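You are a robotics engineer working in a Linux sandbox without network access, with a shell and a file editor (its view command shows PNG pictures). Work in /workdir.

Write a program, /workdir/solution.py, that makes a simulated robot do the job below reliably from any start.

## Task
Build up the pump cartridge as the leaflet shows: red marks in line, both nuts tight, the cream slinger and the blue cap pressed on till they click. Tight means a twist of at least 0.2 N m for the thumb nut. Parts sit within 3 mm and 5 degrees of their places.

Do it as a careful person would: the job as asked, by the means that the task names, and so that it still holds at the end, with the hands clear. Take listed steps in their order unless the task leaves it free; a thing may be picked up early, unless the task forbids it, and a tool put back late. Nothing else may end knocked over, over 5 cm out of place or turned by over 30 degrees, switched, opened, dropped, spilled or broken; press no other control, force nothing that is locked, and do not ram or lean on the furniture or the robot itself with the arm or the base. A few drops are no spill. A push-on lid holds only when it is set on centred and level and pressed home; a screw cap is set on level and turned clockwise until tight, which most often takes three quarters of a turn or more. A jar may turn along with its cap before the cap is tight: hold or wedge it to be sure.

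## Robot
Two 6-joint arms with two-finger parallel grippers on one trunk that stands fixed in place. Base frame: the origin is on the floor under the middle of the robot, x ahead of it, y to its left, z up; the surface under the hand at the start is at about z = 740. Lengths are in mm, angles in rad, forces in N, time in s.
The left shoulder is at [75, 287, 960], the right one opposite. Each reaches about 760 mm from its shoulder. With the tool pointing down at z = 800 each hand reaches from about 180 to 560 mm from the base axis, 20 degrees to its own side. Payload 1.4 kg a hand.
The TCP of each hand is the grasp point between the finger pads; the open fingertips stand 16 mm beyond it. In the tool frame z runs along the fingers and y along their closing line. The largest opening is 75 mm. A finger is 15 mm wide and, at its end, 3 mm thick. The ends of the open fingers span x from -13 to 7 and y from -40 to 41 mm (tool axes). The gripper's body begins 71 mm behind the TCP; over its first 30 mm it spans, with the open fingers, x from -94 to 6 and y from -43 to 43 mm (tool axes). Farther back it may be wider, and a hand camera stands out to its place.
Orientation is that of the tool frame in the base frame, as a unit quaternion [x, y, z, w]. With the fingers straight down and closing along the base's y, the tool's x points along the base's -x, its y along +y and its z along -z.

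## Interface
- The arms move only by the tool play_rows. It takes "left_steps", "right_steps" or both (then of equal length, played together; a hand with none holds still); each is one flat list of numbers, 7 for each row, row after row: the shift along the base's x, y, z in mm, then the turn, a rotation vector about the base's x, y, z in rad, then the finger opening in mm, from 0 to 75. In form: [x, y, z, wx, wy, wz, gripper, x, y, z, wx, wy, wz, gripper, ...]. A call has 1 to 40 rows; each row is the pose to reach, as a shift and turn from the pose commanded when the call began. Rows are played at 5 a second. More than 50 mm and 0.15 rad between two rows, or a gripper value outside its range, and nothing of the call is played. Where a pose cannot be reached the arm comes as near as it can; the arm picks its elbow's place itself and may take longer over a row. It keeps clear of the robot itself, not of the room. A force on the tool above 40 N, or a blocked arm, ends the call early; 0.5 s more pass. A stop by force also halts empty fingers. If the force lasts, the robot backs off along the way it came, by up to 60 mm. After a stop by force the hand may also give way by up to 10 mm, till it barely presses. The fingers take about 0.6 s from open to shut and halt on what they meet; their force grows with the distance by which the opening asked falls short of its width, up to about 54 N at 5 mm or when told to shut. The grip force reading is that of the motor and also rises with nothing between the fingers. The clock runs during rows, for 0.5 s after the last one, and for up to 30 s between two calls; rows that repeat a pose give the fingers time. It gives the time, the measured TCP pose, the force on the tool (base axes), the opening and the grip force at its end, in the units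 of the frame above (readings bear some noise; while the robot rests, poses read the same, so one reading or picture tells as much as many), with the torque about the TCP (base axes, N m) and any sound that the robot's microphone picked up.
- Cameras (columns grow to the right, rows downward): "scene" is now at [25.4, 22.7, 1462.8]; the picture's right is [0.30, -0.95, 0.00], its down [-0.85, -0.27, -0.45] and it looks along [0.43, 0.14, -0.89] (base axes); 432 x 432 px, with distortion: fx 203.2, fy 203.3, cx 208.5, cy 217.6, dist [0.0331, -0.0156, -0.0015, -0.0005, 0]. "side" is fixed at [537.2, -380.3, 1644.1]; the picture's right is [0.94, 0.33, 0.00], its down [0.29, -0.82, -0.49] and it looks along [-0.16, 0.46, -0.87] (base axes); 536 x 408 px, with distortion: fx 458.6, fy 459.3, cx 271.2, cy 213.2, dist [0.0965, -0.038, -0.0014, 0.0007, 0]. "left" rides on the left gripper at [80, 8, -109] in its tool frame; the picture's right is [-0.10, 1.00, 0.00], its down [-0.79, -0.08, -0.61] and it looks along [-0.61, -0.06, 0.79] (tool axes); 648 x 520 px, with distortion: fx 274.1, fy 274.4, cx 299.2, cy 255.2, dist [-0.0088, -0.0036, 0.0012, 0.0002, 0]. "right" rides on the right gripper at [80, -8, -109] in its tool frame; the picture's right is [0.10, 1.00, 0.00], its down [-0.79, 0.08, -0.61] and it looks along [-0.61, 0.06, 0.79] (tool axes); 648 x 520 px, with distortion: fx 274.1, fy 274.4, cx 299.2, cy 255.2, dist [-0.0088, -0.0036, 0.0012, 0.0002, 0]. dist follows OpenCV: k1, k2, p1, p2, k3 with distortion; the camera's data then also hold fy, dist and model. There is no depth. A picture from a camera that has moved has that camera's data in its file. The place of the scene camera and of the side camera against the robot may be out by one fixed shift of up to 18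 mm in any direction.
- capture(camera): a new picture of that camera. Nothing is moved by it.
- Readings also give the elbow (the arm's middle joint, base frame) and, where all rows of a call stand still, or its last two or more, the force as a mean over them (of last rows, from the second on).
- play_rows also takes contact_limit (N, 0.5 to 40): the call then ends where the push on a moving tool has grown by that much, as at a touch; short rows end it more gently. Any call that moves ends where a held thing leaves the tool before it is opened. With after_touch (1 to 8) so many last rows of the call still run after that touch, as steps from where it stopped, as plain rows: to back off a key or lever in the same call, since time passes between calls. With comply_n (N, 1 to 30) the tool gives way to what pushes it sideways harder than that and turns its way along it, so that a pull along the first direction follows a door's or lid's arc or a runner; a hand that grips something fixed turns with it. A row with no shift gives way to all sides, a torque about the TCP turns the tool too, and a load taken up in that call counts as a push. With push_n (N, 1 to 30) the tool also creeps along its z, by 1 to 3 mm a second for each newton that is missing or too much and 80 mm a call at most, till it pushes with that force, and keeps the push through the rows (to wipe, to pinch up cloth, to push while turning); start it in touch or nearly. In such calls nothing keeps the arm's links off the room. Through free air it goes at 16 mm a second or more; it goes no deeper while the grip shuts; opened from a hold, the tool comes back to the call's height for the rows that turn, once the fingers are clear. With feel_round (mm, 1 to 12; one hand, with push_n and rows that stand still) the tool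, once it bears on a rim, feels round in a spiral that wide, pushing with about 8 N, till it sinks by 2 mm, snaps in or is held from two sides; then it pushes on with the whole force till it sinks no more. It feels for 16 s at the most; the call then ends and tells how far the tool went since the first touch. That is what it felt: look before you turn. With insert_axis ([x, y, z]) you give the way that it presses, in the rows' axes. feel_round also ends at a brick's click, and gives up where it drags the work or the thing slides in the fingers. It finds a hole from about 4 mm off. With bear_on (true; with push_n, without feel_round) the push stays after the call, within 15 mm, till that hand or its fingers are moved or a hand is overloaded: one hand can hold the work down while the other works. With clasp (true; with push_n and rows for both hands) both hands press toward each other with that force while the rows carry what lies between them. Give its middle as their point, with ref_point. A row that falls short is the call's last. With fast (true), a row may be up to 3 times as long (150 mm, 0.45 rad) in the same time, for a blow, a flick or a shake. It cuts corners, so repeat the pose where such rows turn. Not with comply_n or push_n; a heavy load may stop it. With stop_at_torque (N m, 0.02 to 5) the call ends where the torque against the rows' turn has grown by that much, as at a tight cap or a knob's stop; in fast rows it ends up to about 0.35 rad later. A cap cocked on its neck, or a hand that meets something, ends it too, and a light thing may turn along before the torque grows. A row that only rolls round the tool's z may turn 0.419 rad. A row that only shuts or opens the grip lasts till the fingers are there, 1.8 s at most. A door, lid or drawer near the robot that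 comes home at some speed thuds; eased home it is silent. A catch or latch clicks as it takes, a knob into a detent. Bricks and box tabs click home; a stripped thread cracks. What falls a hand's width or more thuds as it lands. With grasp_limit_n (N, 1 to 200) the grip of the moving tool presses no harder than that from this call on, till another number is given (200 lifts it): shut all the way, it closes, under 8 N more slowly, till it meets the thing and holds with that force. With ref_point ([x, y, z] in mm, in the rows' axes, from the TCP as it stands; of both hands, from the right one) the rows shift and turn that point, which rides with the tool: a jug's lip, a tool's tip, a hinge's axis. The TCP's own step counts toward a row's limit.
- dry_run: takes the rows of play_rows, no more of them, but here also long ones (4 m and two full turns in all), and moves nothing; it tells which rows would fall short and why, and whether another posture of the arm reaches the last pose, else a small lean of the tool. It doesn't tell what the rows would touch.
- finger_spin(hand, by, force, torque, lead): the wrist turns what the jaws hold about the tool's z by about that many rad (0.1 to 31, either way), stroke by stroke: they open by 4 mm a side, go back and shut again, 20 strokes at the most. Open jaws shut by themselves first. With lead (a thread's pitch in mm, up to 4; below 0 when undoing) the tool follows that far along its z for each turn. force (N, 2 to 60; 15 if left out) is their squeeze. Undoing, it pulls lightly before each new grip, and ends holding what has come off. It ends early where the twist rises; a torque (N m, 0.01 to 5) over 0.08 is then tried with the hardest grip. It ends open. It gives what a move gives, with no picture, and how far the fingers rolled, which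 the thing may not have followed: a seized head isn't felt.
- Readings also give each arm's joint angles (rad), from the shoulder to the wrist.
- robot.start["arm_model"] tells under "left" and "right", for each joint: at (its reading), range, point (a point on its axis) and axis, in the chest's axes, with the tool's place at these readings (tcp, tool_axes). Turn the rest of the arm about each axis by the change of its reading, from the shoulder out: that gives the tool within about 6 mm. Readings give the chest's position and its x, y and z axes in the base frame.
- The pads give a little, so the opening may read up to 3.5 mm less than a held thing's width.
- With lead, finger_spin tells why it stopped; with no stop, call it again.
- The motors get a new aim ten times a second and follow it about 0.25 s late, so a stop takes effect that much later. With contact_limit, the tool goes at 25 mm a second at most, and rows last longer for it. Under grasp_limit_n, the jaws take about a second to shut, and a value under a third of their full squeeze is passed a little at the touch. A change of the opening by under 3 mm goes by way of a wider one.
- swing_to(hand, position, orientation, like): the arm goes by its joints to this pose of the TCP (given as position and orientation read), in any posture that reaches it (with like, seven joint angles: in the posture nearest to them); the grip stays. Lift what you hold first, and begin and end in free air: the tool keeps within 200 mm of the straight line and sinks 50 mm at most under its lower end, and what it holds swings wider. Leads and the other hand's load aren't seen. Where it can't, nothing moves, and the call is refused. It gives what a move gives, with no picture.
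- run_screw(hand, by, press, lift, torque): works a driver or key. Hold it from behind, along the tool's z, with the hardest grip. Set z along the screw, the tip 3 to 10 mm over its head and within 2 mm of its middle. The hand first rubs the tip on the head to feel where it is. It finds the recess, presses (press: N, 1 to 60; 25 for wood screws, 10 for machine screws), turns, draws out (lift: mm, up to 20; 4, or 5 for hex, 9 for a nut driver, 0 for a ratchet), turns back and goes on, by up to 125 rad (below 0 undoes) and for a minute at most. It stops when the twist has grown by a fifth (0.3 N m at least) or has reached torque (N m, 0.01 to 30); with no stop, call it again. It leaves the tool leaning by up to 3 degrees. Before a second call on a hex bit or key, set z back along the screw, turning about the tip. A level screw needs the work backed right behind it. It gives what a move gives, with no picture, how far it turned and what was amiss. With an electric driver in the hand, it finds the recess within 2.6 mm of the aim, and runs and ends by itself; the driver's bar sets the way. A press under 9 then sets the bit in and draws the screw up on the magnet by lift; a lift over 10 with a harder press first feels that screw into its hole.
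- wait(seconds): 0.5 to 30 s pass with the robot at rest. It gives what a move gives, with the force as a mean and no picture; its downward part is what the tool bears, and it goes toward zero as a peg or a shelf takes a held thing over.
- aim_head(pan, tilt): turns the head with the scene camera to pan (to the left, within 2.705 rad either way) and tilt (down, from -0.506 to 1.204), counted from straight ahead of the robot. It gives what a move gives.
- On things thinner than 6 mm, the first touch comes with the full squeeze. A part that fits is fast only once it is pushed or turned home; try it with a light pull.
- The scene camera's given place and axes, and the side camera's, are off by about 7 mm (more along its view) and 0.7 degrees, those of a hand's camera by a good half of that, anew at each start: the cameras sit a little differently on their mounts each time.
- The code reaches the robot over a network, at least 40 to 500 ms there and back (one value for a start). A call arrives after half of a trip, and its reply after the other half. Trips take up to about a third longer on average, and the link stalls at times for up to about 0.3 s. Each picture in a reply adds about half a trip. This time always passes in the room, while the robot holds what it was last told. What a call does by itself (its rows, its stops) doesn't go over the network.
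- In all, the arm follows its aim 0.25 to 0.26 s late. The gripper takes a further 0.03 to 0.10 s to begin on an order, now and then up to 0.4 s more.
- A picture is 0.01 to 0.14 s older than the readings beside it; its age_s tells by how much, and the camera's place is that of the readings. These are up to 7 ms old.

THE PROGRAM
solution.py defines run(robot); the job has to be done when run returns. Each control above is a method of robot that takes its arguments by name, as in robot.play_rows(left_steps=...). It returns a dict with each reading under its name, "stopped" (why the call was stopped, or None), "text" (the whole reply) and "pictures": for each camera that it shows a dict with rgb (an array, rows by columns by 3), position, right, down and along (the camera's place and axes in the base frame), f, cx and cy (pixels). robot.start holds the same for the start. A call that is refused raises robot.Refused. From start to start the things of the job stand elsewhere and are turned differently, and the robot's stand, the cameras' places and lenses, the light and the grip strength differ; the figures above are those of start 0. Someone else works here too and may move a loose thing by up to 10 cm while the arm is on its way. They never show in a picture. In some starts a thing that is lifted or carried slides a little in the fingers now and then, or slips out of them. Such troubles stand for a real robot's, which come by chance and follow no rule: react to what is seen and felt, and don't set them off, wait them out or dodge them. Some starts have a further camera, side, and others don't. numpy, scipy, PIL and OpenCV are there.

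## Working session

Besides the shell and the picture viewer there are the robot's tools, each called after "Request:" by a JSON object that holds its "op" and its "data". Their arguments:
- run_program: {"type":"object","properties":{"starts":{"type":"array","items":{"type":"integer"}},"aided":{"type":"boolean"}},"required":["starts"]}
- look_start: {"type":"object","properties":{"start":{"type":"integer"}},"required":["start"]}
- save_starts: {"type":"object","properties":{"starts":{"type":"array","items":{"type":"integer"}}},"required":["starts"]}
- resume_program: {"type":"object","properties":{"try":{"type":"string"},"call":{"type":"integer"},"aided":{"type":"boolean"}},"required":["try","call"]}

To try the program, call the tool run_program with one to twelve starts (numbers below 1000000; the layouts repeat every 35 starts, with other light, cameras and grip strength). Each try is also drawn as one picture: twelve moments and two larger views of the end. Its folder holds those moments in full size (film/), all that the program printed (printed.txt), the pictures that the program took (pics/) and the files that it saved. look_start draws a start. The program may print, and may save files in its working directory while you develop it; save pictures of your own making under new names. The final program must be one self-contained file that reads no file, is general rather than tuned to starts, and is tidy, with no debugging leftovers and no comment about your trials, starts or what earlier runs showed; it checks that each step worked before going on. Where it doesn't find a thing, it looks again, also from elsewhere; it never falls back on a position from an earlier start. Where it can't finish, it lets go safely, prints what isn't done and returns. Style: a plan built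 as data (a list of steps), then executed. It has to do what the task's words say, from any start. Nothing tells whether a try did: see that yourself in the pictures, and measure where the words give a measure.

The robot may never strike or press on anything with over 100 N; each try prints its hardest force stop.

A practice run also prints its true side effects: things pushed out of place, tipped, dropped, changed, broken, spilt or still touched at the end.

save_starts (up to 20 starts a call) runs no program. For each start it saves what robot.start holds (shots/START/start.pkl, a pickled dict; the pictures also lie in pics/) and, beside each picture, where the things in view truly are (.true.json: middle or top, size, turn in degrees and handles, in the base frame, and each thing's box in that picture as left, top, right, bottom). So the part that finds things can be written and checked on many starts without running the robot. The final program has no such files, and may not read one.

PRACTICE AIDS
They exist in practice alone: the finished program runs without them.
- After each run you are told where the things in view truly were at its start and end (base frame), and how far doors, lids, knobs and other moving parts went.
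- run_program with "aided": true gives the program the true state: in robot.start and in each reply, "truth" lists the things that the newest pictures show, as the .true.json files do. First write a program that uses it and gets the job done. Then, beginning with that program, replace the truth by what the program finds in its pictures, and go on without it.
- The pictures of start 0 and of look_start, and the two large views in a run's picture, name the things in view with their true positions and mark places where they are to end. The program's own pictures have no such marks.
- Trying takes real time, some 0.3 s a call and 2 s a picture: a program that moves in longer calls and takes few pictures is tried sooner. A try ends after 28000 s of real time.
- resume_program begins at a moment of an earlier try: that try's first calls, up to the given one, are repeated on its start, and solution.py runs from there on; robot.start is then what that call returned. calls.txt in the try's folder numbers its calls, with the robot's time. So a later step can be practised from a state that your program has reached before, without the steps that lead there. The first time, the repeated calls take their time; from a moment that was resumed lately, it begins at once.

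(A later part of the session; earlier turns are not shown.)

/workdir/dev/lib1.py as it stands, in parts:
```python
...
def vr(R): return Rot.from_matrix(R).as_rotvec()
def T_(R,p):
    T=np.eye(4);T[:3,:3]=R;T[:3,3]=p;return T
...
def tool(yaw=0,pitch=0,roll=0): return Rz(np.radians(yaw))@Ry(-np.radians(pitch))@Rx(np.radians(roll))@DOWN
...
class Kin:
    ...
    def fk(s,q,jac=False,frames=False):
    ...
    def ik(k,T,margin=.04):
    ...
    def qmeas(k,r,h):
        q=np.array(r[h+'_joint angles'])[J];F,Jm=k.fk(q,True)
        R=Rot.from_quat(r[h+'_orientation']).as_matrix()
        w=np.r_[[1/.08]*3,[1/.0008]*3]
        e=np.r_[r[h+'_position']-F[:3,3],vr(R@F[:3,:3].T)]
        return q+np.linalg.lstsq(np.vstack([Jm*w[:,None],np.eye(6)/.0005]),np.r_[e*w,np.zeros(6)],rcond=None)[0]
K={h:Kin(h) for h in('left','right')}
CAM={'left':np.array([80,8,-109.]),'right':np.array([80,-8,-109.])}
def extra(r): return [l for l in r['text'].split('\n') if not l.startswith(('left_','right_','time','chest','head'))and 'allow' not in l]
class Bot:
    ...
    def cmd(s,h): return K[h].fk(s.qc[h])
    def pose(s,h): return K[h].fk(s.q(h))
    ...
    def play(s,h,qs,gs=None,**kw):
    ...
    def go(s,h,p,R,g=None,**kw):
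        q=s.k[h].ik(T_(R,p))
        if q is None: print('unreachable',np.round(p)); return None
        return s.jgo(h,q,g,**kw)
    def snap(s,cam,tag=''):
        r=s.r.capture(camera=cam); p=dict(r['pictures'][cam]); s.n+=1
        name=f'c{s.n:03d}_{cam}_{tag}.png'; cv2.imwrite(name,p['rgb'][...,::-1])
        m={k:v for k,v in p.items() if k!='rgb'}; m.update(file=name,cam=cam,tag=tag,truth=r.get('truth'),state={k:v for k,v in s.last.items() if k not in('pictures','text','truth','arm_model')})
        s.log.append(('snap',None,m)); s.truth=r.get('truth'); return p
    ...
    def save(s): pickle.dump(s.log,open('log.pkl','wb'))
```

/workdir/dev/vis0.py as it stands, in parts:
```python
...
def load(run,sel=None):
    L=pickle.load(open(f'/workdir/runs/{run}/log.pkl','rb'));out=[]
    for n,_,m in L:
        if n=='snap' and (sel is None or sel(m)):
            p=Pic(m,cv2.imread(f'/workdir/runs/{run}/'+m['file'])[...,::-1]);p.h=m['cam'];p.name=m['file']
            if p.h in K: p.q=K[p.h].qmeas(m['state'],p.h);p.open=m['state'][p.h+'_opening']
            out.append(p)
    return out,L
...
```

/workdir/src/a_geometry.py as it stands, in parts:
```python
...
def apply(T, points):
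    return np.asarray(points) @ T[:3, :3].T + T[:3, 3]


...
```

```bash
cd /workdir; cat runs/009_start0/out.txt; tail -n +2 runs/009_start26/out.txt
```

```text
{'stopped': None, 'text': 'every row is in reach', 'every row is in reach': '', 'truth': [{'name': 'cartridge stand', 'centre': [396.0, 71.0, 794.0], 'size': [150.0, 110.0, 108.0], 'yaw': -15.0, 'tilt': 0, 'foot_top_z': [740.0, 847.0]}, {'name': 'thick stator ring', 'centre': [267.0, 303.0, 766.0], 'size': [104.0, 60.0, 22.0], 'yaw': -92.0, 'tilt': 0, 'foot_top_z': [755.0, 777.0]}, {'name': 'middle plate', 'centre': [440.0, 534.0, 754.0], 'size': [104.0, 60.0, 10.0], 'yaw': 21.0, 'tilt': 13, 'foot_top_z': [738.0, 770.0]}, {'name': 'thin stator ring', 'centre': [281.0, 512.0, 760.0], 'size': [104.0, 60.0, 16.0], 'yaw': -12.0, 'tilt': 14, 'foot_top_z': [738.0, 782.0]}, {'name': 'end cover', 'centre': [402.0, 312.0, 761.0], 'size': [104.0, 60.0, 12.0], 'yaw': -94.0, 'tilt': 0, 'foot_top_z': [755.0, 767.0]}, {'name': 'tall rotor', 'centre': [585.0, 510.0, 766.0], 'size': [41.0, 42.0, 52.0], 'yaw': 71.0, 'tilt': 0, 'foot_top_z': [740.0, 792.0]}, {'name': 'short rotor', 'centre': [502.0, 404.0, 777.0], 'size': [41.0, 42.0, 44.0], 'yaw': 86.0, 'tilt': 0, 'foot_top_z': [755.0, 799.0]}, {'name': 'long vane', 'centre': [298.0, -101.0, 760.0], 'size': [13.0, 4.0, 21.0], 'yaw': -93.0, 'tilt': 0, 'foot_top_z': [749.0, 770.0]}, {'name': 'short vane', 'centre': [619.0, -187.0, 748.0], 'size': [13.0, 4.0, 15.0], 'yaw': 14.0, 'tilt': 0, 'foot_top_z': [740.0, 755.0]}, {'name': 'dowel pin', 'centre': [363.0, -105.0, 759.0], 'size': [6.0, 6.0, 26.0], 'yaw': -93.0, 'tilt': 0, 'foot_top_z': [746.0, 772.0]}, {'name': 'clamp washer', 'centre': [357.0, -215.0, 764.0], 'size': [18.0, 18.0, 4.0], 'yaw': -93.0, 'tilt': 0, 'foot_top_z':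 [762.0, 766.0]}, {'name': 'long vane', 'centre': [295.0, -156.0, 760.0], 'size': [13.0, 4.0, 21.0], 'yaw': -93.0, 'tilt': 0, 'foot_top_z': [749.0, 770.0]}, {'name': 'short vane', 'centre': [224.0, -186.0, 748.0], 'size': [13.0, 4.0, 15.0], 'yaw': 10.0, 'tilt': 0, 'foot_top_z': [740.0, 755.0]}, {'name': 'dowel pin', 'centre': [360.0, -160.0, 759.0], 'size': [6.0, 6.0, 26.0], 'yaw': -93.0, 'tilt': 0, 'foot_top_z': [746.0, 772.0]}, {'name': 'clamp washer', 'centre': [354.0, -269.0, 764.0], 'size': [18.0, 18.0, 4.0], 'yaw': -93.0, 'tilt': 0, 'foot_top_z': [762.0, 766.0]}, {'name': 'bearing bush', 'centre': [262.0, 91.0, 748.0], 'size': [24.0, 24.0, 17.0], 'yaw': 19.0, 'tilt': 0, 'foot_top_z': [740.0, 757.0]}]}
none 0.8394801616668701
[-2.21 -2.06  2.32 -0.88  0.54 -2.81  0.26  1.08  0.15  0.09  0.46  0.04]
[3.1  4.78 4.18 4.38 1.72 2.72 1.37 1.58 2.06 0.95 1.01 0.59]
d2 2.6741554737091064
[ 0.46 -2.26  2.16 -3.03  1.26 -2.13  0.26 -0.01  0.27  0.38 -0.28  0.37]
[0.53 2.64 2.98 2.29 1.14 1.92 0.38 0.42 0.62 1.17 0.77 0.48]
d1 2.1189091205596924
[ 0.09 -2.53  2.79 -2.05 -0.17 -0.41 -0.18  0.06  0.22 -0.11  0.03  0.43]
[1.09 1.46 2.83 2.55 1.2  1.59 0.53 0.55 0.53 0.84 0.54 0.73]
none 0.6644847393035889
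[-0.    2.73 -4.44  2.13  0.78  1.37  0.6  -0.29  0.09  0.18  0.11  0.26]
[4.33 4.64 4.38 4.74 4.48 3.79 1.5  1.8  1.98 0.9  0.78 0.57]
d2 2.6577131748199463
[ 0.78 -0.34  2.67 -1.57  0.83 -0.32 -0.42  0.1  -0.54 -0.04 -0.1  -0.12]
[0.9  2.67 3.15 3.32 1.24 1.84 0.82 0.29 1.35 1.85 1.23 0.57]
d1 1.9711127281188965
[ 0.42  0.39  0.46  0.08 -0.17 -1.19 -0.23 -0.02 -0.25 -0.08 -0.02 -0.21]
[1.53 1.35 2.7  3.11 1.24 1.74 0.64 0.72 0.6  1.   1.1  0.38]
```

```bash
cd /workdir; python - <<'E'
import sys;sys.path.insert(0,'dev')
from lib1 import *
import glob
for f in sorted(glob.glob('runs/00[4-8]*/log.pkl')):
    for n,kw,r in pickle.load(open(f,'rb')):
        if 'text' in r and 'meet' in r['text']:
            h='left' if 'left_steps' in (kw or {}) else 'right'
            T=K[h].fk(K[h].qmeas(r,h));print(f[5:16],n,h,T[:3,3].round(),'x',T[:3,0].round(2),'z',T[:3,2].round(2),'cam',(T[:3,3]+T[:3,:3]@CAM[h]).round(),'W',(T[:3,3]-166.3*T[:3,2]-44*T[:3,0]).round(),K[h].fk(r['qc'])[:3,3].round() if 'qc' in r else '',extra(r)[0][:150])
E
```

```text
004_start0/ play_rows left [294. 207. 871.] x [0.7  0.33 0.63] z [ 0.61  0.16 -0.77] cam [ 286.  209. 1006.] W [161. 166. 972.]  left hand out of reach, approached as far as the arm can: row 4 (row 4: the arm would meet the robot's body; short by 31.0 mm and 0.0 rad)
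004_start0/ play_rows left [283. 208. 870.] x [0.4  0.63 0.66] z [ 0.48  0.47 -0.74] cam [ 269.  202. 1005.] W [185. 102. 964.]  left hand out of reach, approached as far as the arm can: row 6 (row 6: the arm would meet the robot's body; short by 0.0 mm and 0.07 rad)
004_start0/ play_rows left [170.  70. 881.] x [-0.1   0.87  0.48] z [-0.02  0.48 -0.88] cam [ 172.   88. 1015.] W [ 178.  -48. 1005.]  left hand out of reach, approached as far as the arm can: row 3 (row 3: the arm would meet the robot's body; short by 7.0 mm and 0.017 rad)
004_start0/ play_rows left [169.  66. 879.] x [0.43 0.79 0.45] z [ 0.21  0.39 -0.9 ] cam [ 188.   83. 1012.] W [ 115.  -33. 1008.]  left hand out of reach, approached as far as the arm can: row 6 (row 6: the arm would meet the robot's body; short by 2.0 mm and 0.14 rad)
004_start0/ play_rows left [169.  67. 879.] x [0.43 0.79 0.45] z [ 0.21  0.39 -0.9 ] cam [ 188.   83. 1012.] W [ 115.  -33. 1008.]  left hand out of reach, approached as far as the arm can: row 1 (row 1: the arm would meet the robot's body; short by 4.0 mm and 0.122 rad)
004_start0/ play_rows left [141.  35. 877.] x [0.71 0.55 0.43] z [ 0.3   0.32 -0.9 ] cam [ 170.   38. 1010.] W [  59.  -42. 1008.]  left hand out of reach, approached as far as the arm can: row 6 (row 6: the arm would meet the robot's body; short by 2.0 mm and 0.14 rad)
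004_start0/ play_rows left [141.  36. 878.] x [0.7  0.57 0.43] z [ 0.3  0.3 -0.9] cam [ 169.   43. 1010.] W [  59.  -39. 1009.]  left hand out of reach, approached as far as the arm can: row 1 (row 1: the arm would meet the robot's body; short by 3.0 mm and 0.087 rad)
004_start0/ play_rows right [ 225. -180.  801.] x [-0.24 -0.97  0.02] z [-0.02 -0.01 -1.  ] cam [ 216. -258.  912.] W [ 239. -135.  967.]  right hand out of reach, approached as far as the arm can: row 12 (row 12: the arm would meet the robot's body; short by 1.0 mm and 0.07 rad)
004_start0/ play_rows right [ 225. -180.  802.] x [-0.24 -0.97  0.02] z [-0.02 -0.01 -1.  ] cam [ 216. -258.  912.] W [ 239. -135.  967.]  right hand out of reach, approached as far as the arm can: row 1 (row 1: the arm would meet the robot's body; short by 2.0 mm and 0.122 rad)
008_start2/ play_rows right [ 310.  -45. 1059.] x [-0.15 -0.75 -0.65] z [ 0.11  0.64 -0.76] cam [ 295. -175. 1090.] W [ 299. -117. 1214.] [ 313.  -20. 1076.] right hand out of reach, approached as far as the arm can: row 1 (row 1: the arm would meet the other arm; short by 4.0 mm and 0.035 rad)
008_start2/ play_rows right [ 314.  -35. 1068.] x [-0.15 -0.8  -0.58] z [ 0.1   0.57 -0.82] cam [ 298. -162. 1111.] W [ 303.  -93. 1230.] [ 313.  -20. 1076.] right hand out of reach, approached as far as the arm can: row 2 (row 2: the arm would meet the other arm; short by 8.0 mm and 0.07 rad)
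008_start2/ play_rows left [329.  30. 958.] x [-0.73 -0.68 -0.  ] z [-0.    0.01 -1.  ] cam [ 265.  -19. 1067.] W [ 361.   59. 1124.] [330.  30. 960.] left hand out of reach, approached as far as the arm can: row 1 (row 1: the arm would meet the other arm; short by 2.0 mm and 0.087 rad)
008_start2/ play_rows right [ 312.  -32. 1066.] x [-0.15 -0.79 -0.59] z [ 0.09  0.59 -0.8 ] cam [ 298. -161. 1106.] W [ 303.  -95. 1226.] [ 313.  -20. 1076.] right hand out of reach, approached as far as the arm can: row 2 (row 2: the arm would meet the other arm; short by 9.0 mm and 0.07 rad)
008_start2/ play_rows left [328.  31. 958.] x [-0.74 -0.67  0.  ] z [-0.  0. -1.] cam [ 264.  -18. 1067.] W [ 361.   60. 1124.] [330.  30. 960.] left hand out of reach, approached as far as the arm can: row 1 (row 1: the arm would meet the other arm; short by 5.0 mm and 0.122 rad)
008_start2/ play_rows left [327.  30. 958.] x [-0.75 -0.66 -0.  ] z [-0.    0.01 -1.  ] cam [ 262.  -18. 1067.] W [ 360.   58. 1124.] [330.  30. 960.] left hand out of reach, approached as far as the arm can: row 1 (row 1: the arm would meet the other arm; short by 6.0 mm and 0.122 rad)
008_start70 play_rows left [268.  65. 822.] x [0.7  0.72 0.05] z [ 0.13 -0.06 -0.99] cam [315. 123. 935.] W [216.  43. 984.] [255.  85. 782.] left hand out of reach, approached as far as the arm can: row 1 (row 1: the arm would meet the robot's body; short by 24.0 mm and 0.07 rad)
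008_start70 play_rows right [ 252. -119.  827.] x [ 0.44 -0.9   0.01] z [ 0.12  0.05 -0.99] cam [ 280. -193.  937.] W [212. -88. 991.] [ 235. -107.  816.] right hand out of reach, approached as far as the arm can: row 16 (row 16: the arm would meet the robot's body; short by 21.0 mm and 0.14 rad)
008_start70 play_rows right [ 252. -119.  827.] x [ 0.44 -0.9   0.01] z [ 0.12  0.05 -0.99] cam [ 280. -193.  937.] W [212. -88. 991.] [ 223. -128.  782.] right hand out of reach, approached as far as the arm can: row 1 (row 1: the arm would meet the robot's body; short by 27.0 mm and 0.105 rad)
008_start70 play_rows right [ 243. -124.  812.] x [ 0.58 -0.77 -0.27] z [-0.05  0.3  -0.95] cam [ 302. -213.  895.] W [ 226. -139.  982.] [ 229. -138.  783.] right hand out of reach, approached as far as the arm can: row 1 (row 1: the arm would meet the robot's body; short by 16.0 mm and 0.052 rad)
008_start70 play_rows right [ 245. -187.  798.] x [ 0.34 -0.91 -0.22] z [-0.05  0.22 -0.98] cam [ 285. -281.  887.] W [ 238. -183.  970.] [ 240. -219.  804.] right hand out of reach, approached as far as the arm can: row 4 (row 4: the arm would meet the robot's body; short by 7.0 mm and 0.052 rad)
008_start70 play_rows right [ 245. -187.  798.] x [ 0.34 -0.91 -0.22] z [-0.05  0.22 -0.98] cam [ 285. -281.  887.] W [ 238. -183.  970.] [ 220. -235.  780.] right hand out of reach, approached as far as the arm can: row 1 (row 1: the arm would meet the robot's body; short by 20.0 mm and 0.122 rad)
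008_start70 play_rows right [ 242. -239.  802.] x [ 0.2  -0.94 -0.27] z [ 0.09  0.29 -0.95] cam [ 256. -345.  885.] W [ 219. -246.  972.] [ 222. -246.  781.] right hand out of reach, approached as far as the arm can: row 1 (row 1: the arm would meet the robot's body; short by 12.0 mm and 0.052 rad)
008_start70 play_rows right [ 231. -259.  786.] x [ 0.16 -0.81 -0.56] z [-0.07  0.56 -0.83] cam [ 259. -383.  832.] W [ 235. -315.  948.] [ 224. -257.  778.] right hand out of reach, approached as far as the arm can: row 2 (row 2: the arm would meet the robot's body; short by 10.0 mm and 0.035 rad)
008_start70 play_rows right [ 230. -270.  802.] x [-0.31 -0.83 -0.47] z [ 0.07  0.47 -0.88] cam [ 205. -390.  860.] W [ 232. -311.  969.] [ 248. -248.  804.] right hand out of reach, approached as far as the arm can: row 5 (row 5: the arm would meet the robot's body; short by 5.0 mm and 0.122 rad)
008_start70 play_rows right [ 230. -270.  802.] x [-0.31 -0.83 -0.46] z [ 0.07  0.47 -0.88] cam [ 205. -390.  860.] W [ 232. -311.  969.] [ 223. -249.  781.] right hand out of reach, approached as far as the arm can: row 1 (row 1: the arm would meet the robot's body; short by 7.0 mm and 0.14 rad)
008_start70 play_rows right [216.  34. 856.] x [ 0.41 -0.91 -0.01] z [ 0.07  0.04 -1.  ] cam [249. -41. 964.] W [ 186.   66. 1022.] [202.  50. 850.] right hand out of reach, approached as far as the arm can: row 4 (row 4: the arm would meet the robot's body; short by 21.0 mm and 0.052 rad)
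008_start70 play_rows right [217.  34. 856.] x [ 0.41 -0.91 -0.01] z [ 0.07  0.04 -1.  ] cam [249. -41. 964.] W [ 186.   66. 1022.] [197.  31. 798.] right hand out of reach, approached as far as the arm can: row 1 (row 1: the arm would meet the robot's body; short by 31.0 mm and 0.07 rad)
008_start70 play_rows right [216.  41. 846.] x [ 0.72 -0.62 -0.3 ] z [-0.13  0.31 -0.94] cam [293. -36. 925.] W [ 205.   17. 1016.] [208.  19. 796.] right hand out of reach, approached as far as the arm can: row 1 (row 1: the arm would meet the robot's body; short by 23.0 mm and 0.07 rad)
008_start70 play_rows right [220.  29. 819.] x [ 0.88 -0.34 -0.33] z [-0.28  0.18 -0.94] cam [324. -11. 895.] W [228.  14. 990.] [214.  22. 795.] right hand out of reach, approached as far as the arm can: row 2 (row 2: the arm would meet the robot's body; short by 25.0 mm and 0.07 rad)
008_start70 play_rows right [211.  41. 827.] x [ 0.99 -0.04 -0.15] z [-0.14  0.09 -0.99] cam [306.  36. 923.] W [191.  27. 997.] [207.  28. 797.] right hand out of reach, approached as far as the arm can: row 1 (row 1: the arm would meet the robot's body; short by 6.0 mm and 0.017 rad)
008_start70 play_rows right [217.  24. 840.] x [ 0.37 -0.76 -0.53] z [-0.05  0.55 -0.83] cam [260. -94. 889.] W [ 210.  -34. 1001.] [214.  23. 840.] right hand out of reach, approached as far as the arm can: row 10 (row 10: the arm would meet the robot's body; short by 5.0 mm and 0.157 rad)
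008_start70 play_rows right [217.  24. 840.] x [ 0.37 -0.76 -0.53] z [-0.05  0.55 -0.83] cam [260. -94. 889.] W [ 210.  -34. 1001.] [203.   5. 791.] right hand out of reach, approached as far as the arm can: row 1 (row 1: the arm would meet the robot's body; short by 28.0 mm and 0.105 rad)
```

View /workdir/runs/009_start26/film.png

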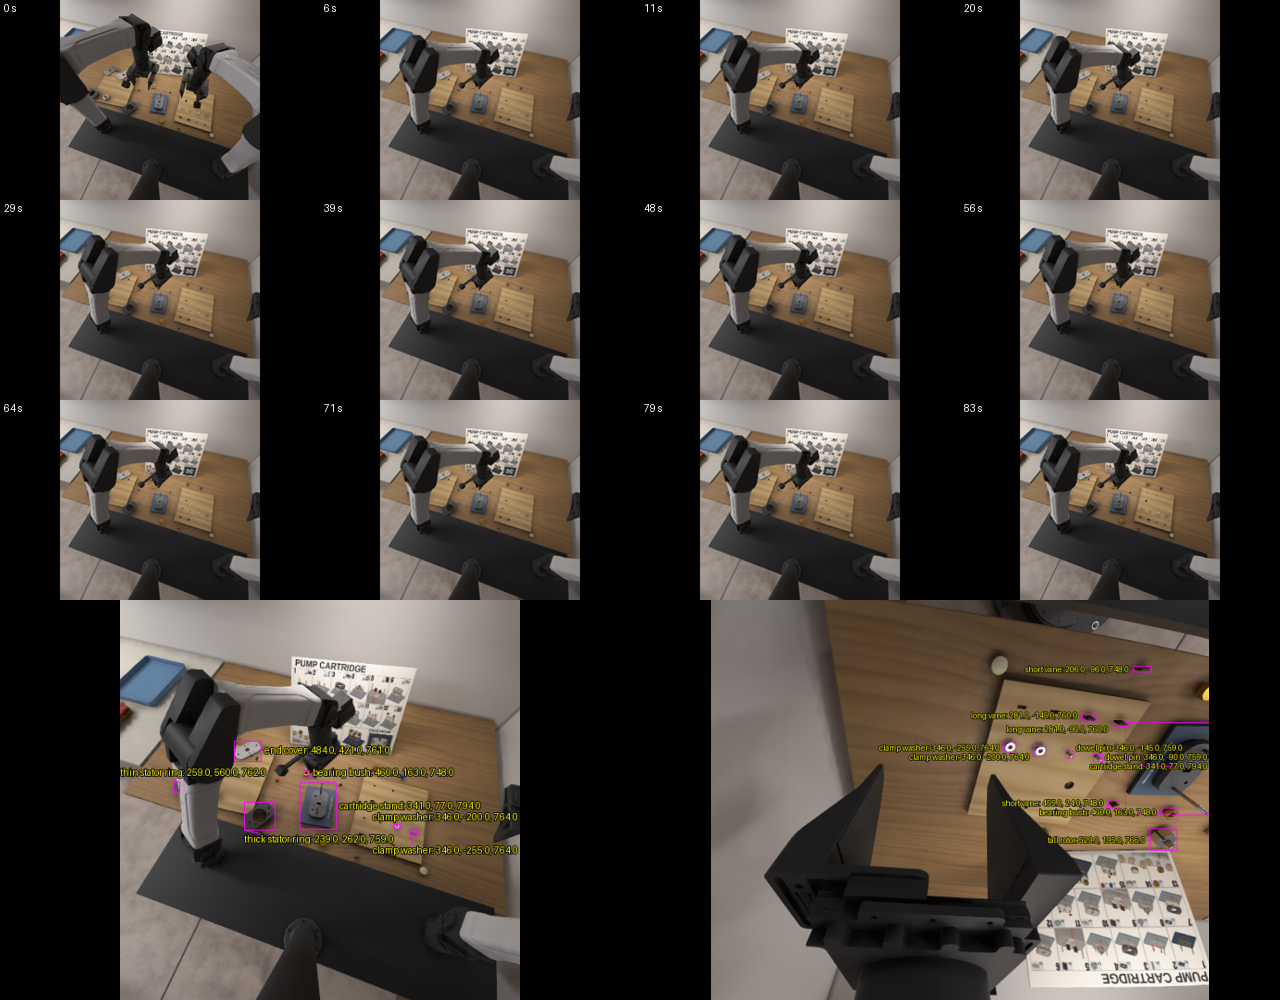

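```bash
cd /workdir; cat > solution.py <<'E'
import sys; sys.path.insert(0,'/workdir/dev')
from lib1 import *
def run(robot):
    b=Bot(robot);out=open('out.txt','w');rng=np.random.default_rng(0);S=[]
    def P(*a): print(*a,file=out,flush=True)
    def dry(h,qs,tag):
        C=b.cmd(h);rows=[]
        for q in qs:
            T=K[h].fk(q);rows+=list(T[:3,3]-C[:3,3])+list(vr(T[:3,:3]@C[:3,:3].T))+[b.g[h]]
        try: t=robot.dry_run(**{h+'_steps':[float(v) for v in rows]})['text']
        except robot.Refused as e: t='refused '+str(e)
        S.append((tag,h,qs,dict(b.qc),b.g[h],t))
    try:
        b.go('right',[280,-480,1000],tool(0))
        h='left';b.go(h,[380,100,900],tool(-30,10),35,hold=2)
        q0=b.qc[h].copy();D=np.array([4,9,9,6,5,6])*1e-3
        for j in range(6):
            E=[]
            for a in [30,20,10,5,0,-5,-10,-12,-14,-16,-18,-20]:
                q=q0.copy();q[j]+=a*1e-3;b.play(h,[q,q]);E.append((b.q(h)-q0)[j]*1e3-a)
            P(j,np.round(E,1))
        for name,sg,amps,rep in [('alt1',[1,1,-1.5,1.5,1,1],np.linspace(3,.3,16),1),('alt2',[1,1,-1.5,1.5,1,1],np.linspace(2,.3,16),2),('slow',[1,1,1,1,1,1],np.linspace(2.2,.3,34),1)]:
            E=[]
            for i in range(8):
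                q=q0+rng.normal(size=6)*.01
                qs=[q,q]+[q+D*sg*a*(-1)**k for k,a in enumerate(amps) for _ in range(rep)]+[q,q]
                t=time.time();b.play(h,qs);e=b.q(h)-q;E.append(np.r_[e*1e3,(b.pose(h)-b.cmd(h))[:3,3],b.last[h+'_force']])
            E=np.array(E);P(name,time.time()-t);P(E.mean(0).round(2));P(E.std(0).round(2))
        t=time.time();n=0
        while n<120:
            y=rng.uniform(-100,620);z=rng.choice([rng.uniform(760,830),rng.uniform(760,950)]);az=np.degrees(np.arctan2(y-300,200))
            R=tool(az+rng.uniform(-115,115),rng.uniform(-25,45),rng.uniform(-10,10))
            qs=[K[h].ik(T_(R,[x,y,z])) for x in np.arange(350,100,-10)]
            if qs[0] is None: continue
            qs=qs[:([i for i,q in enumerate(qs) if q is None]+[99])[0]]
            if len(qs)<10: continue
            n+=1;dry(h,[b.qc[h]+(qs[0]-b.qc[h])*i/10 for i in range(1,10)]+qs,'body')
        P('dry',time.time()-t)
        b.go('left',[380,350,900],tool(0,0),35)
        for yr,pr in ((40,0),(120,10),(-40,10),(45,40)):
            b.go('right',[400,0,930],tool(yr,pr),35,hold=1);n=0
            while n<25:
                x=rng.uniform(280,520);z=rng.uniform(830,1000);R=tool(-35+rng.uniform(-110,110),rng.uniform(-10,45))
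                qs=[K[h].ik(T_(R,[x,y,z])) for y in np.arange(300,0,-10)]
                if any(q is None for q in qs): continue
                n+=1;dry(h,[b.qc[h]+(qs[0]-b.qc[h])*i/10 for i in range(1,10)]+qs,'arm')
    finally: b.save();pickle.dump(S,open('dry.pkl','wb'))
E
```

```text
(no output)
```

Request:
{"op": "run_program", "data": {"starts": [26], "aided": true}}

```text
start 26: the program ran to its end; ended at 275 s after 322 calls; force stops 0; side effects: none; picture: runs/010_start26/film.png
truly, at the start (base frame, mm): cartridge stand middle [341.0, 77.0, 794.0], turned 7.0 degrees; thick stator ring middle [239.0, 262.0, 759.0], turned 150.0 degrees; middle plate middle [492.0, 545.0, 760.0], turned 154.0 degrees; thin stator ring middle [259.0, 560.0, 762.0], turned 71.0 degrees; end cover middle [484.0, 421.0, 761.0], turned -38.0 degrees; tall rotor middle [529.0, 195.0, 766.0], turned -118.0 degrees; short rotor middle [259.0, 452.0, 777.0], turned 41.0 degrees; long vane middle [281.0, -90.0, 760.0], turned -90.0 degrees; short vane middle [455.0, 24.0, 748.0], turned -54.0 degrees; dowel pin middle [346.0, -90.0, 759.0], turned -90.0 degrees; clamp washer middle [346.0, -200.0, 764.0], turned -90.0 degrees; long vane middle [281.0, -145.0, 760.0], turned -90.0 degrees; short vane middle [206.0, -96.0, 748.0], turned 100.0 degrees; dowel pin middle [346.0, -145.0, 759.0], turned -90.0 degrees; clamp washer middle [346.0, -255.0, 764.0], turned -90.0 degrees; bearing bush middle [460.0, 163.0, 748.0], turned 79.0 degrees
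truly, at the end (base frame, mm): cartridge stand middle [341.0, 77.0, 794.0], turned 7.0 degrees; thick stator ring middle [239.0, 262.0, 759.0], turned 150.0 degrees; middle plate middle [492.0, 545.0, 760.0], turned 154.0 degrees; thin stator ring middle [259.0, 560.0, 762.0], turned 71.0 degrees; end cover middle [484.0, 421.0, 761.0], turned -38.0 degrees; tall rotor middle [529.0, 195.0, 766.0], turned -118.0 degrees; short rotor middle [259.0, 452.0, 777.0], turned 41.0 degrees; long vane middle [281.0, -90.0, 760.0], turned -90.0 degrees; short vane middle [455.0, 24.0, 748.0], turned -54.0 degrees; dowel pin middle [346.0, -90.0, 759.0], turned -90.0 degrees; clamp washer middle [346.0, -200.0, 764.0], turned -90.0 degrees; long vane middle [281.0, -145.0, 760.0], turned -90.0 degrees; short vane middle [206.0, -96.0, 748.0], turned 100.0 degrees; dowel pin middle [346.0, -145.0, 759.0], turned -90.0 degrees; clamp washer middle [346.0, -255.0, 764.0], turned -90.0 degrees; bearing bush middle [460.0, 163.0, 748.0], turned 79.0 degrees
unreachable [400   0 930]
```

```bash
cd /workdir; cat runs/010_start26/out.txt; python -c "
import pickle
S=pickle.load(open('runs/010_start26/dry.pkl','rb'))
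print(len(S),sum('body' in s[-1] for s in S),sum('other arm' in s[-1] for s in S))
for s in S[:5]+S[-3:]: print(s[-1][:330])"
```

```text
0 [-1.6  3.2  3.2  2.8  2.1  3.1  2.   3.8  2.7  2.3  4.1  1.8]
1 [-11.9  -1.7   4.9   9.9  10.5  13.3   9.2  10.3   6.2   9.3  11.2   8.9]
2 [-10.2   1.4  -7.4  -1.   -5.9  -6.7  -0.3   2.3   2.6   1.3  -5.8  -4.5]
3 [-3.4  3.2  2.8  7.5 -2.1  3.  -1.7  0.2  2.6  4.8  6.8  1.9]
4 [-0.9  7.9  9.   6.6  4.6  9.5  7.5  9.5 11.5  5.4  7.4  9.3]
5 [-0.8  3.3  8.9  7.1  5.1  6.9  5.5  7.5  5.   7.   3.9  5.9]
alt1 1.973137378692627
[ 0.65  2.66 -1.88  2.13 -0.82  1.02 -0.32 -0.3  -0.48 -0.01 -0.36  0.05]
[0.77 1.68 3.38 2.25 1.92 1.14 0.28 0.49 0.54 0.52 0.28 0.38]
alt2 2.9868102073669434
[ 1.23  2.44 -1.05  1.23  0.68  0.23 -0.31 -0.23 -0.61  0.68 -0.34 -0.3 ]
[0.49 1.35 2.09 2.36 1.16 1.58 0.25 0.31 0.49 0.87 0.79 0.35]
slow 3.3649742603302
[ 0.39  1.53 -2.3   2.53 -0.03  1.06 -0.12 -0.16  0.01 -0.32 -0.02 -0.24]
[0.42 1.18 4.49 2.87 1.16 1.65 0.58 0.39 0.81 0.53 0.27 0.32]
dry 22.958887815475464
220 83 65
every row is in reach
left hand would fall short: row 26, 27, 28, 29, 30, 31, 32, 33, 34 (row 26: the arm would meet the robot's body; short by 5.0 mm and 0.0 rad; no clear posture reaches the last pose from here)
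left hand would fall short: row 27, 28, 29, 30, 31, 32, 33, 34 (row 27: the arm would meet the robot's body; short by 11.0 mm and 0.0 rad; no clear posture reaches the last pose from here)
every row is in reach
left hand would fall short: row 25, 26, 27, 28, 29, 30, 31, 32, 33, 34 (row 25: the arm would meet the robot's body; short by 7.0 mm and 0.0 rad; no clear posture reaches the last pose from here; it does with the tool turned by [-0.262, 0.035, -0.035] rad about the base axes)
left hand would fall short: row 37, 38, 39 (row 37: the arm would meet the other arm; short by 11.0 mm and 0.0 rad; no clear posture reaches the last pose from here; it does with the tool turned by [-0.192, -0.157, 0.087] rad about the base axes)
left hand would fall short: row 35, 36, 37, 38, 39 (row 35: the arm would meet the other arm; short by 11.0 mm and 0.0 rad; no clear posture reaches the last pose from here; it does with the tool turned by [-0.122, 0.244, 0.0] rad about the base axes)
every row is in reach
```

```bash
cd /workdir; cat > dev/t7.py <<'E'
import sys,re;sys.path.insert(0,'dev')
from vis0 import *
from scipy.optimize import least_squares
S=pickle.load(open('runs/010_start26/dry.pkl','rb'))
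D=[]
for tag,h,qs,qc,g,t in S:
    m=re.search(r'\(row (\d+): (.*?); short by ([\d.]+) mm',t)
    if m:
        k=int(m[1])-1
        if k<10: print('early',tag,m[2]);continue
        f=min(float(m[3])/10,1.2);D.append((tag,m[2],qs[k]+(qs[k-1]-qs[k])*f,qc['right']))
    else: D.append((tag,'free',qs[-1],qc['right']))
from collections import Counter;print(Counter((d[0],d[1]) for d in D))
grp={'finger':np.array([[x,s*(17.5+t),z] for x,z,t in[(6,16,3),(-6,16,3),(7,-12,6),(7,-30,12),(-29,-15,6),(-50,-35,12),(-85,-50,18),(-94,-60,20),(7,-55,20)] for s in(1,-1)]),
'body':np.array([[x,y,z] for x in(-94,6) for y in(-43,43) for z in(-71,-80,-90,-101)]),'motor':np.array([[-44,0,z] for z in range(-110,-170,-14)]),'cam':np.array([[80,8,-109.]])}
def bd(P,b):
    d=np.c_[P[:,0]-b[0],np.abs(P[:,1])-b[1],np.maximum(b[2]-P[:,2],P[:,2]-b[3])];return (np.linalg.norm(np.maximum(d,0),axis=1)+np.minimum(d.max(1),0)).min()
B=[(d[1]!='free',K['left'].fk(d[2]),d[2]) for d in D if d[0]=='body']
def res(x,show=False):
    r=[]
    for hit,T,q in B:
        ds=np.array([bd(apply(T,P),x) for P in grp.values()])-np.r_[0,x[4:]];d=ds.min();r.append(d if hit else min(d,0))
        if show and abs(r[-1])>5: print(hit,T[:3,3].round(),ds.round(),q.round(2),apply(T,grp['cam']).round())
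    return np.array(r)
o=least_squares(res,[170,380,840,900,0,35,25],loss='cauchy',f_scale=4);print(o.x,np.median(np.abs(o.fun[o.fun!=0])));res(o.x,True)
def groups(h,q):
    T,A,P,F=K[h].fk(q,frames=True);l=np.linspace(0,1,12)[:,None]
    G=dict(grp);G['body']=np.array([[x,y,z] for x in np.linspace(-94,6,6) for y in np.linspace(-43,43,5) for z in(-71,-86,-101)]);G['stalk']=np.array([[x,0,-115.] for x in range(0,80,10)])
    return [apply(T,p*[1,K[h].s,1]) for p in G.values()]+[P[3]+(P[4]-P[3])*l,P[2]+(P[3]-P[2])*l]
from scipy.spatial.distance import cdist
A=[(d[1]!='free',np.array([[cdist(a,b).min() for b in groups('right',d[3])] for a in groups('left',d[2])])) for d in D if d[0]=='arm']
def r2(x): return np.array([(lambda d:d if hit else min(d,0))((M-x-x[:,None]).min()) for hit,M in A])
o=least_squares(r2,[5,5,40,25,10,45,45],loss='soft_l1',f_scale=4);print(o.x,np.sort(o.fun[o.fun!=0]).round(),Counter(divmod(int((M-o.x-o.x[:,None]).argmin()),7) for h,M in A if h))
E
python dev/t7.py
```

```text
Counter({('body', "the arm would meet the robot's body"): 83, ('arm', 'the arm would meet the other arm'): 65, ('body', 'free'): 37, ('arm', 'free'): 35})
[168.7848 443.0432 790.7882 857.2049 -17.0464  46.8073  12.2974] 2.472906742645023
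True [126. 412. 917.] [ 43. 121. 122.  68.] [-0.34 -0.91  2.66  1.18  2.33  1.32] [[139. 279. 938.]]
True [295. 448. 768.] [ 98. 102.  92.   8.] [-0.53  0.28  2.47  0.07  1.56 -0.23] [[190. 417. 847.]]
True [204. 401. 774.] [-1. 12. 17. -6.] [-0.55  0.07  2.69  0.27  1.79  0.61] [[168. 306. 864.]]
True [298. 250. 793.] [79. 77. 77. 11.] [0.43 0.07 2.63 0.16 2.11 0.98] [[192. 179. 839.]]
True [231. 293. 876.] [ 49.  97. 104.  92.] [ 0.2  -0.47  2.6   0.72  1.66 -0.3 ] [[134. 335. 961.]]
True [210. 208. 819.] [ 7. 34. 27. 64.] [ 0.18 -0.35  2.84  0.48  1.45  1.54] [[169. 149. 934.]]
True [309.  95. 807.] [92. 89. 82. 10.] [ 0.72  0.13  2.59 -0.22  1.73  0.35] [[191. 150. 843.]]
True [211.   8. 775.] [  9.  49.  29. 133.] [ 0.93  0.57  1.98  0.66  1.   -1.45] [[314.  82. 823.]]
True [168. 319. 911.] [ 34. 133. 111. 166.] [-0.42 -0.16  2.34  1.23  1.42  0.03] [[ 115.  320. 1036.]]
True [214.  32. 832.] [  8.  67.  42. 127.] [ 1.15  0.28  2.11  0.69  1.5  -1.31] [[285.  85. 934.]]
True [236. -49. 815.] [ 10.  48.  29. 143.] [ 1.2   0.66  1.61  0.9   1.55 -1.33] [[310. -13. 922.]]
True [205. 329. 785.] [-0. 17. 25. -7.] [-0.29  0.    2.7   0.54  1.23 -1.37] [[172. 435. 862.]]
True [246. 258. 928.] [ 95. 157. 156. 125.] [ 0.24 -0.56  2.44  0.84  1.65  0.21] [[128. 269. 994.]]
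True [197. 196. 923.] [ 50. 142. 138. 119.] [ 0.66 -0.67  2.51  0.86  1.51 -0.28] [[130. 294. 989.]]
True [225. 391. 870.] [ 43. 106. 106.  92.] [-0.39 -0.24  2.47  0.73  1.73  0.1 ] [[140. 338. 961.]]
True [294. 373. 761.] [83. 81. 73. 10.] [-0.34  0.19  2.67 -0.05  1.34 -0.76] [[191. 426. 831.]]
True [241. 164. 824.] [  6.  42.  33. 125.] [ 0.91  0.01  2.51  0.54  1.68 -1.27] [[279. 225. 939.]]
[-30.867  -25.9631 -35.182   -9.3886  -0.0611  70.3078  41.8698] [-30. -20. -16. -16. -16. -12. -12. -11. -10. -10.  -8.  -8.  -8.  -8.  -8.  -6.  -5.  -5.  -5.  -5.  -4.  -4.  -4.  -3.  -3.  -2.  -2.  -2.  -2.  -1.  -1.  -0.  -0.  -0.  -0.   0.   0.   1.   2.
   2.   2.   3.   3.   4.   4.   4.   5.   5.   6.   6.   6.   7.   7.   7.   8.   8.   9.  10.  10.  10.  21.  24.  25.  29.  31.  41.  42.] Counter({(5, 5): 53, (5, 4): 3, (1, 5): 3, (5, 1): 3, (5, 0): 2, (5, 6): 1})
```

```bash
cd /workdir; cat > solution.py <<'E'
import sys; sys.path.insert(0,'/workdir/dev')
from lib1 import *
V=[(230,60,1020,-25,-5),(330,20,1010,-15,15),(400,150,1010,-10,15),(420,330,1010,0,15),(390,480,1010,10,15),(230,500,1030,10,-5),(220,290,1030,0,-10),(260,200,1000,-60,5)]
def run(robot):
    b=Bot(robot)
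    try:
        b.go('right',[260,-520,1020],tool(-45))
        for h in K:
            s=K[h].s
            for x,y,z,yaw,pitch in V:
                if s<0 and y>400: y=380;yaw=-40
                R=tool(s*yaw,pitch)
                if b.go(h,np.array([x,s*y,z])-R@CAM[h],R,2,hold=1): b.snap(h,'s')
            b.go(h,[260,s*520,1020],tool(s*45))
        b.snap('scene','s')
    finally: b.save()
if __name__=='__main__':
    for h in K:
        s=K[h].s
        for x,y,z,yaw,pitch in V:
            if s<0 and y>400: y=380;yaw=-40
            R=tool(s*yaw,pitch);p=np.array([x,s*y,z])-R@CAM[h];print(p.round(),K[h].ik(T_(R,p)))
E
python solution.py
```

```text
[290.  23. 904.] [0.817  0.6049 1.3538 1.2639 1.5384 0.3793]
[430. -15. 925.] [0.706  0.8486 0.8237 1.2319 1.6823 0.4309]
[502. 124. 925.] [0.3792 0.7798 0.9465 1.1586 1.6234 0.1979]
[525. 322. 925.] [-0.0473  0.7212  1.0475  1.1114  1.5586 -0.0457]
[495. 490. 925.] [-0.4127  0.7739  0.9568  1.1562  1.5097 -0.2303]
[301. 504. 914.] [-0.6238  0.4133  1.6042  1.2027  1.6087 -0.4478]
[280. 282. 909.] [0.0616 0.1787 1.9635 1.1736 1.5601 0.0606]
[298. 119. 898.] [ 0.6862  0.2272  1.888   0.9447  1.54   -0.3597]
[290. -23. 904.] [0.817  0.6049 1.3538 1.2639 1.5384 0.3793]
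[430.  15. 925.] [0.706  0.8486 0.8237 1.2319 1.6823 0.4309]
[ 502. -124.  925.] [0.3792 0.7798 0.9465 1.1586 1.6234 0.1979]
[ 525. -322.  925.] [-0.0473  0.7212  1.0475  1.1114  1.5586 -0.0457]
[ 466. -306.  925.] [-0.0158  0.4704  1.4413  1.0301  1.4005 -0.6968]
[ 279. -329.  914.] [ 0.0332  0.0278  2.0801  1.1025  1.6246 -0.6631]
[ 280. -282.  909.] [0.0616 0.1787 1.9635 1.1736 1.5601 0.0606]
[ 298. -119.  898.] [ 0.6862  0.2272  1.888   0.9447  1.54   -0.3597]
```

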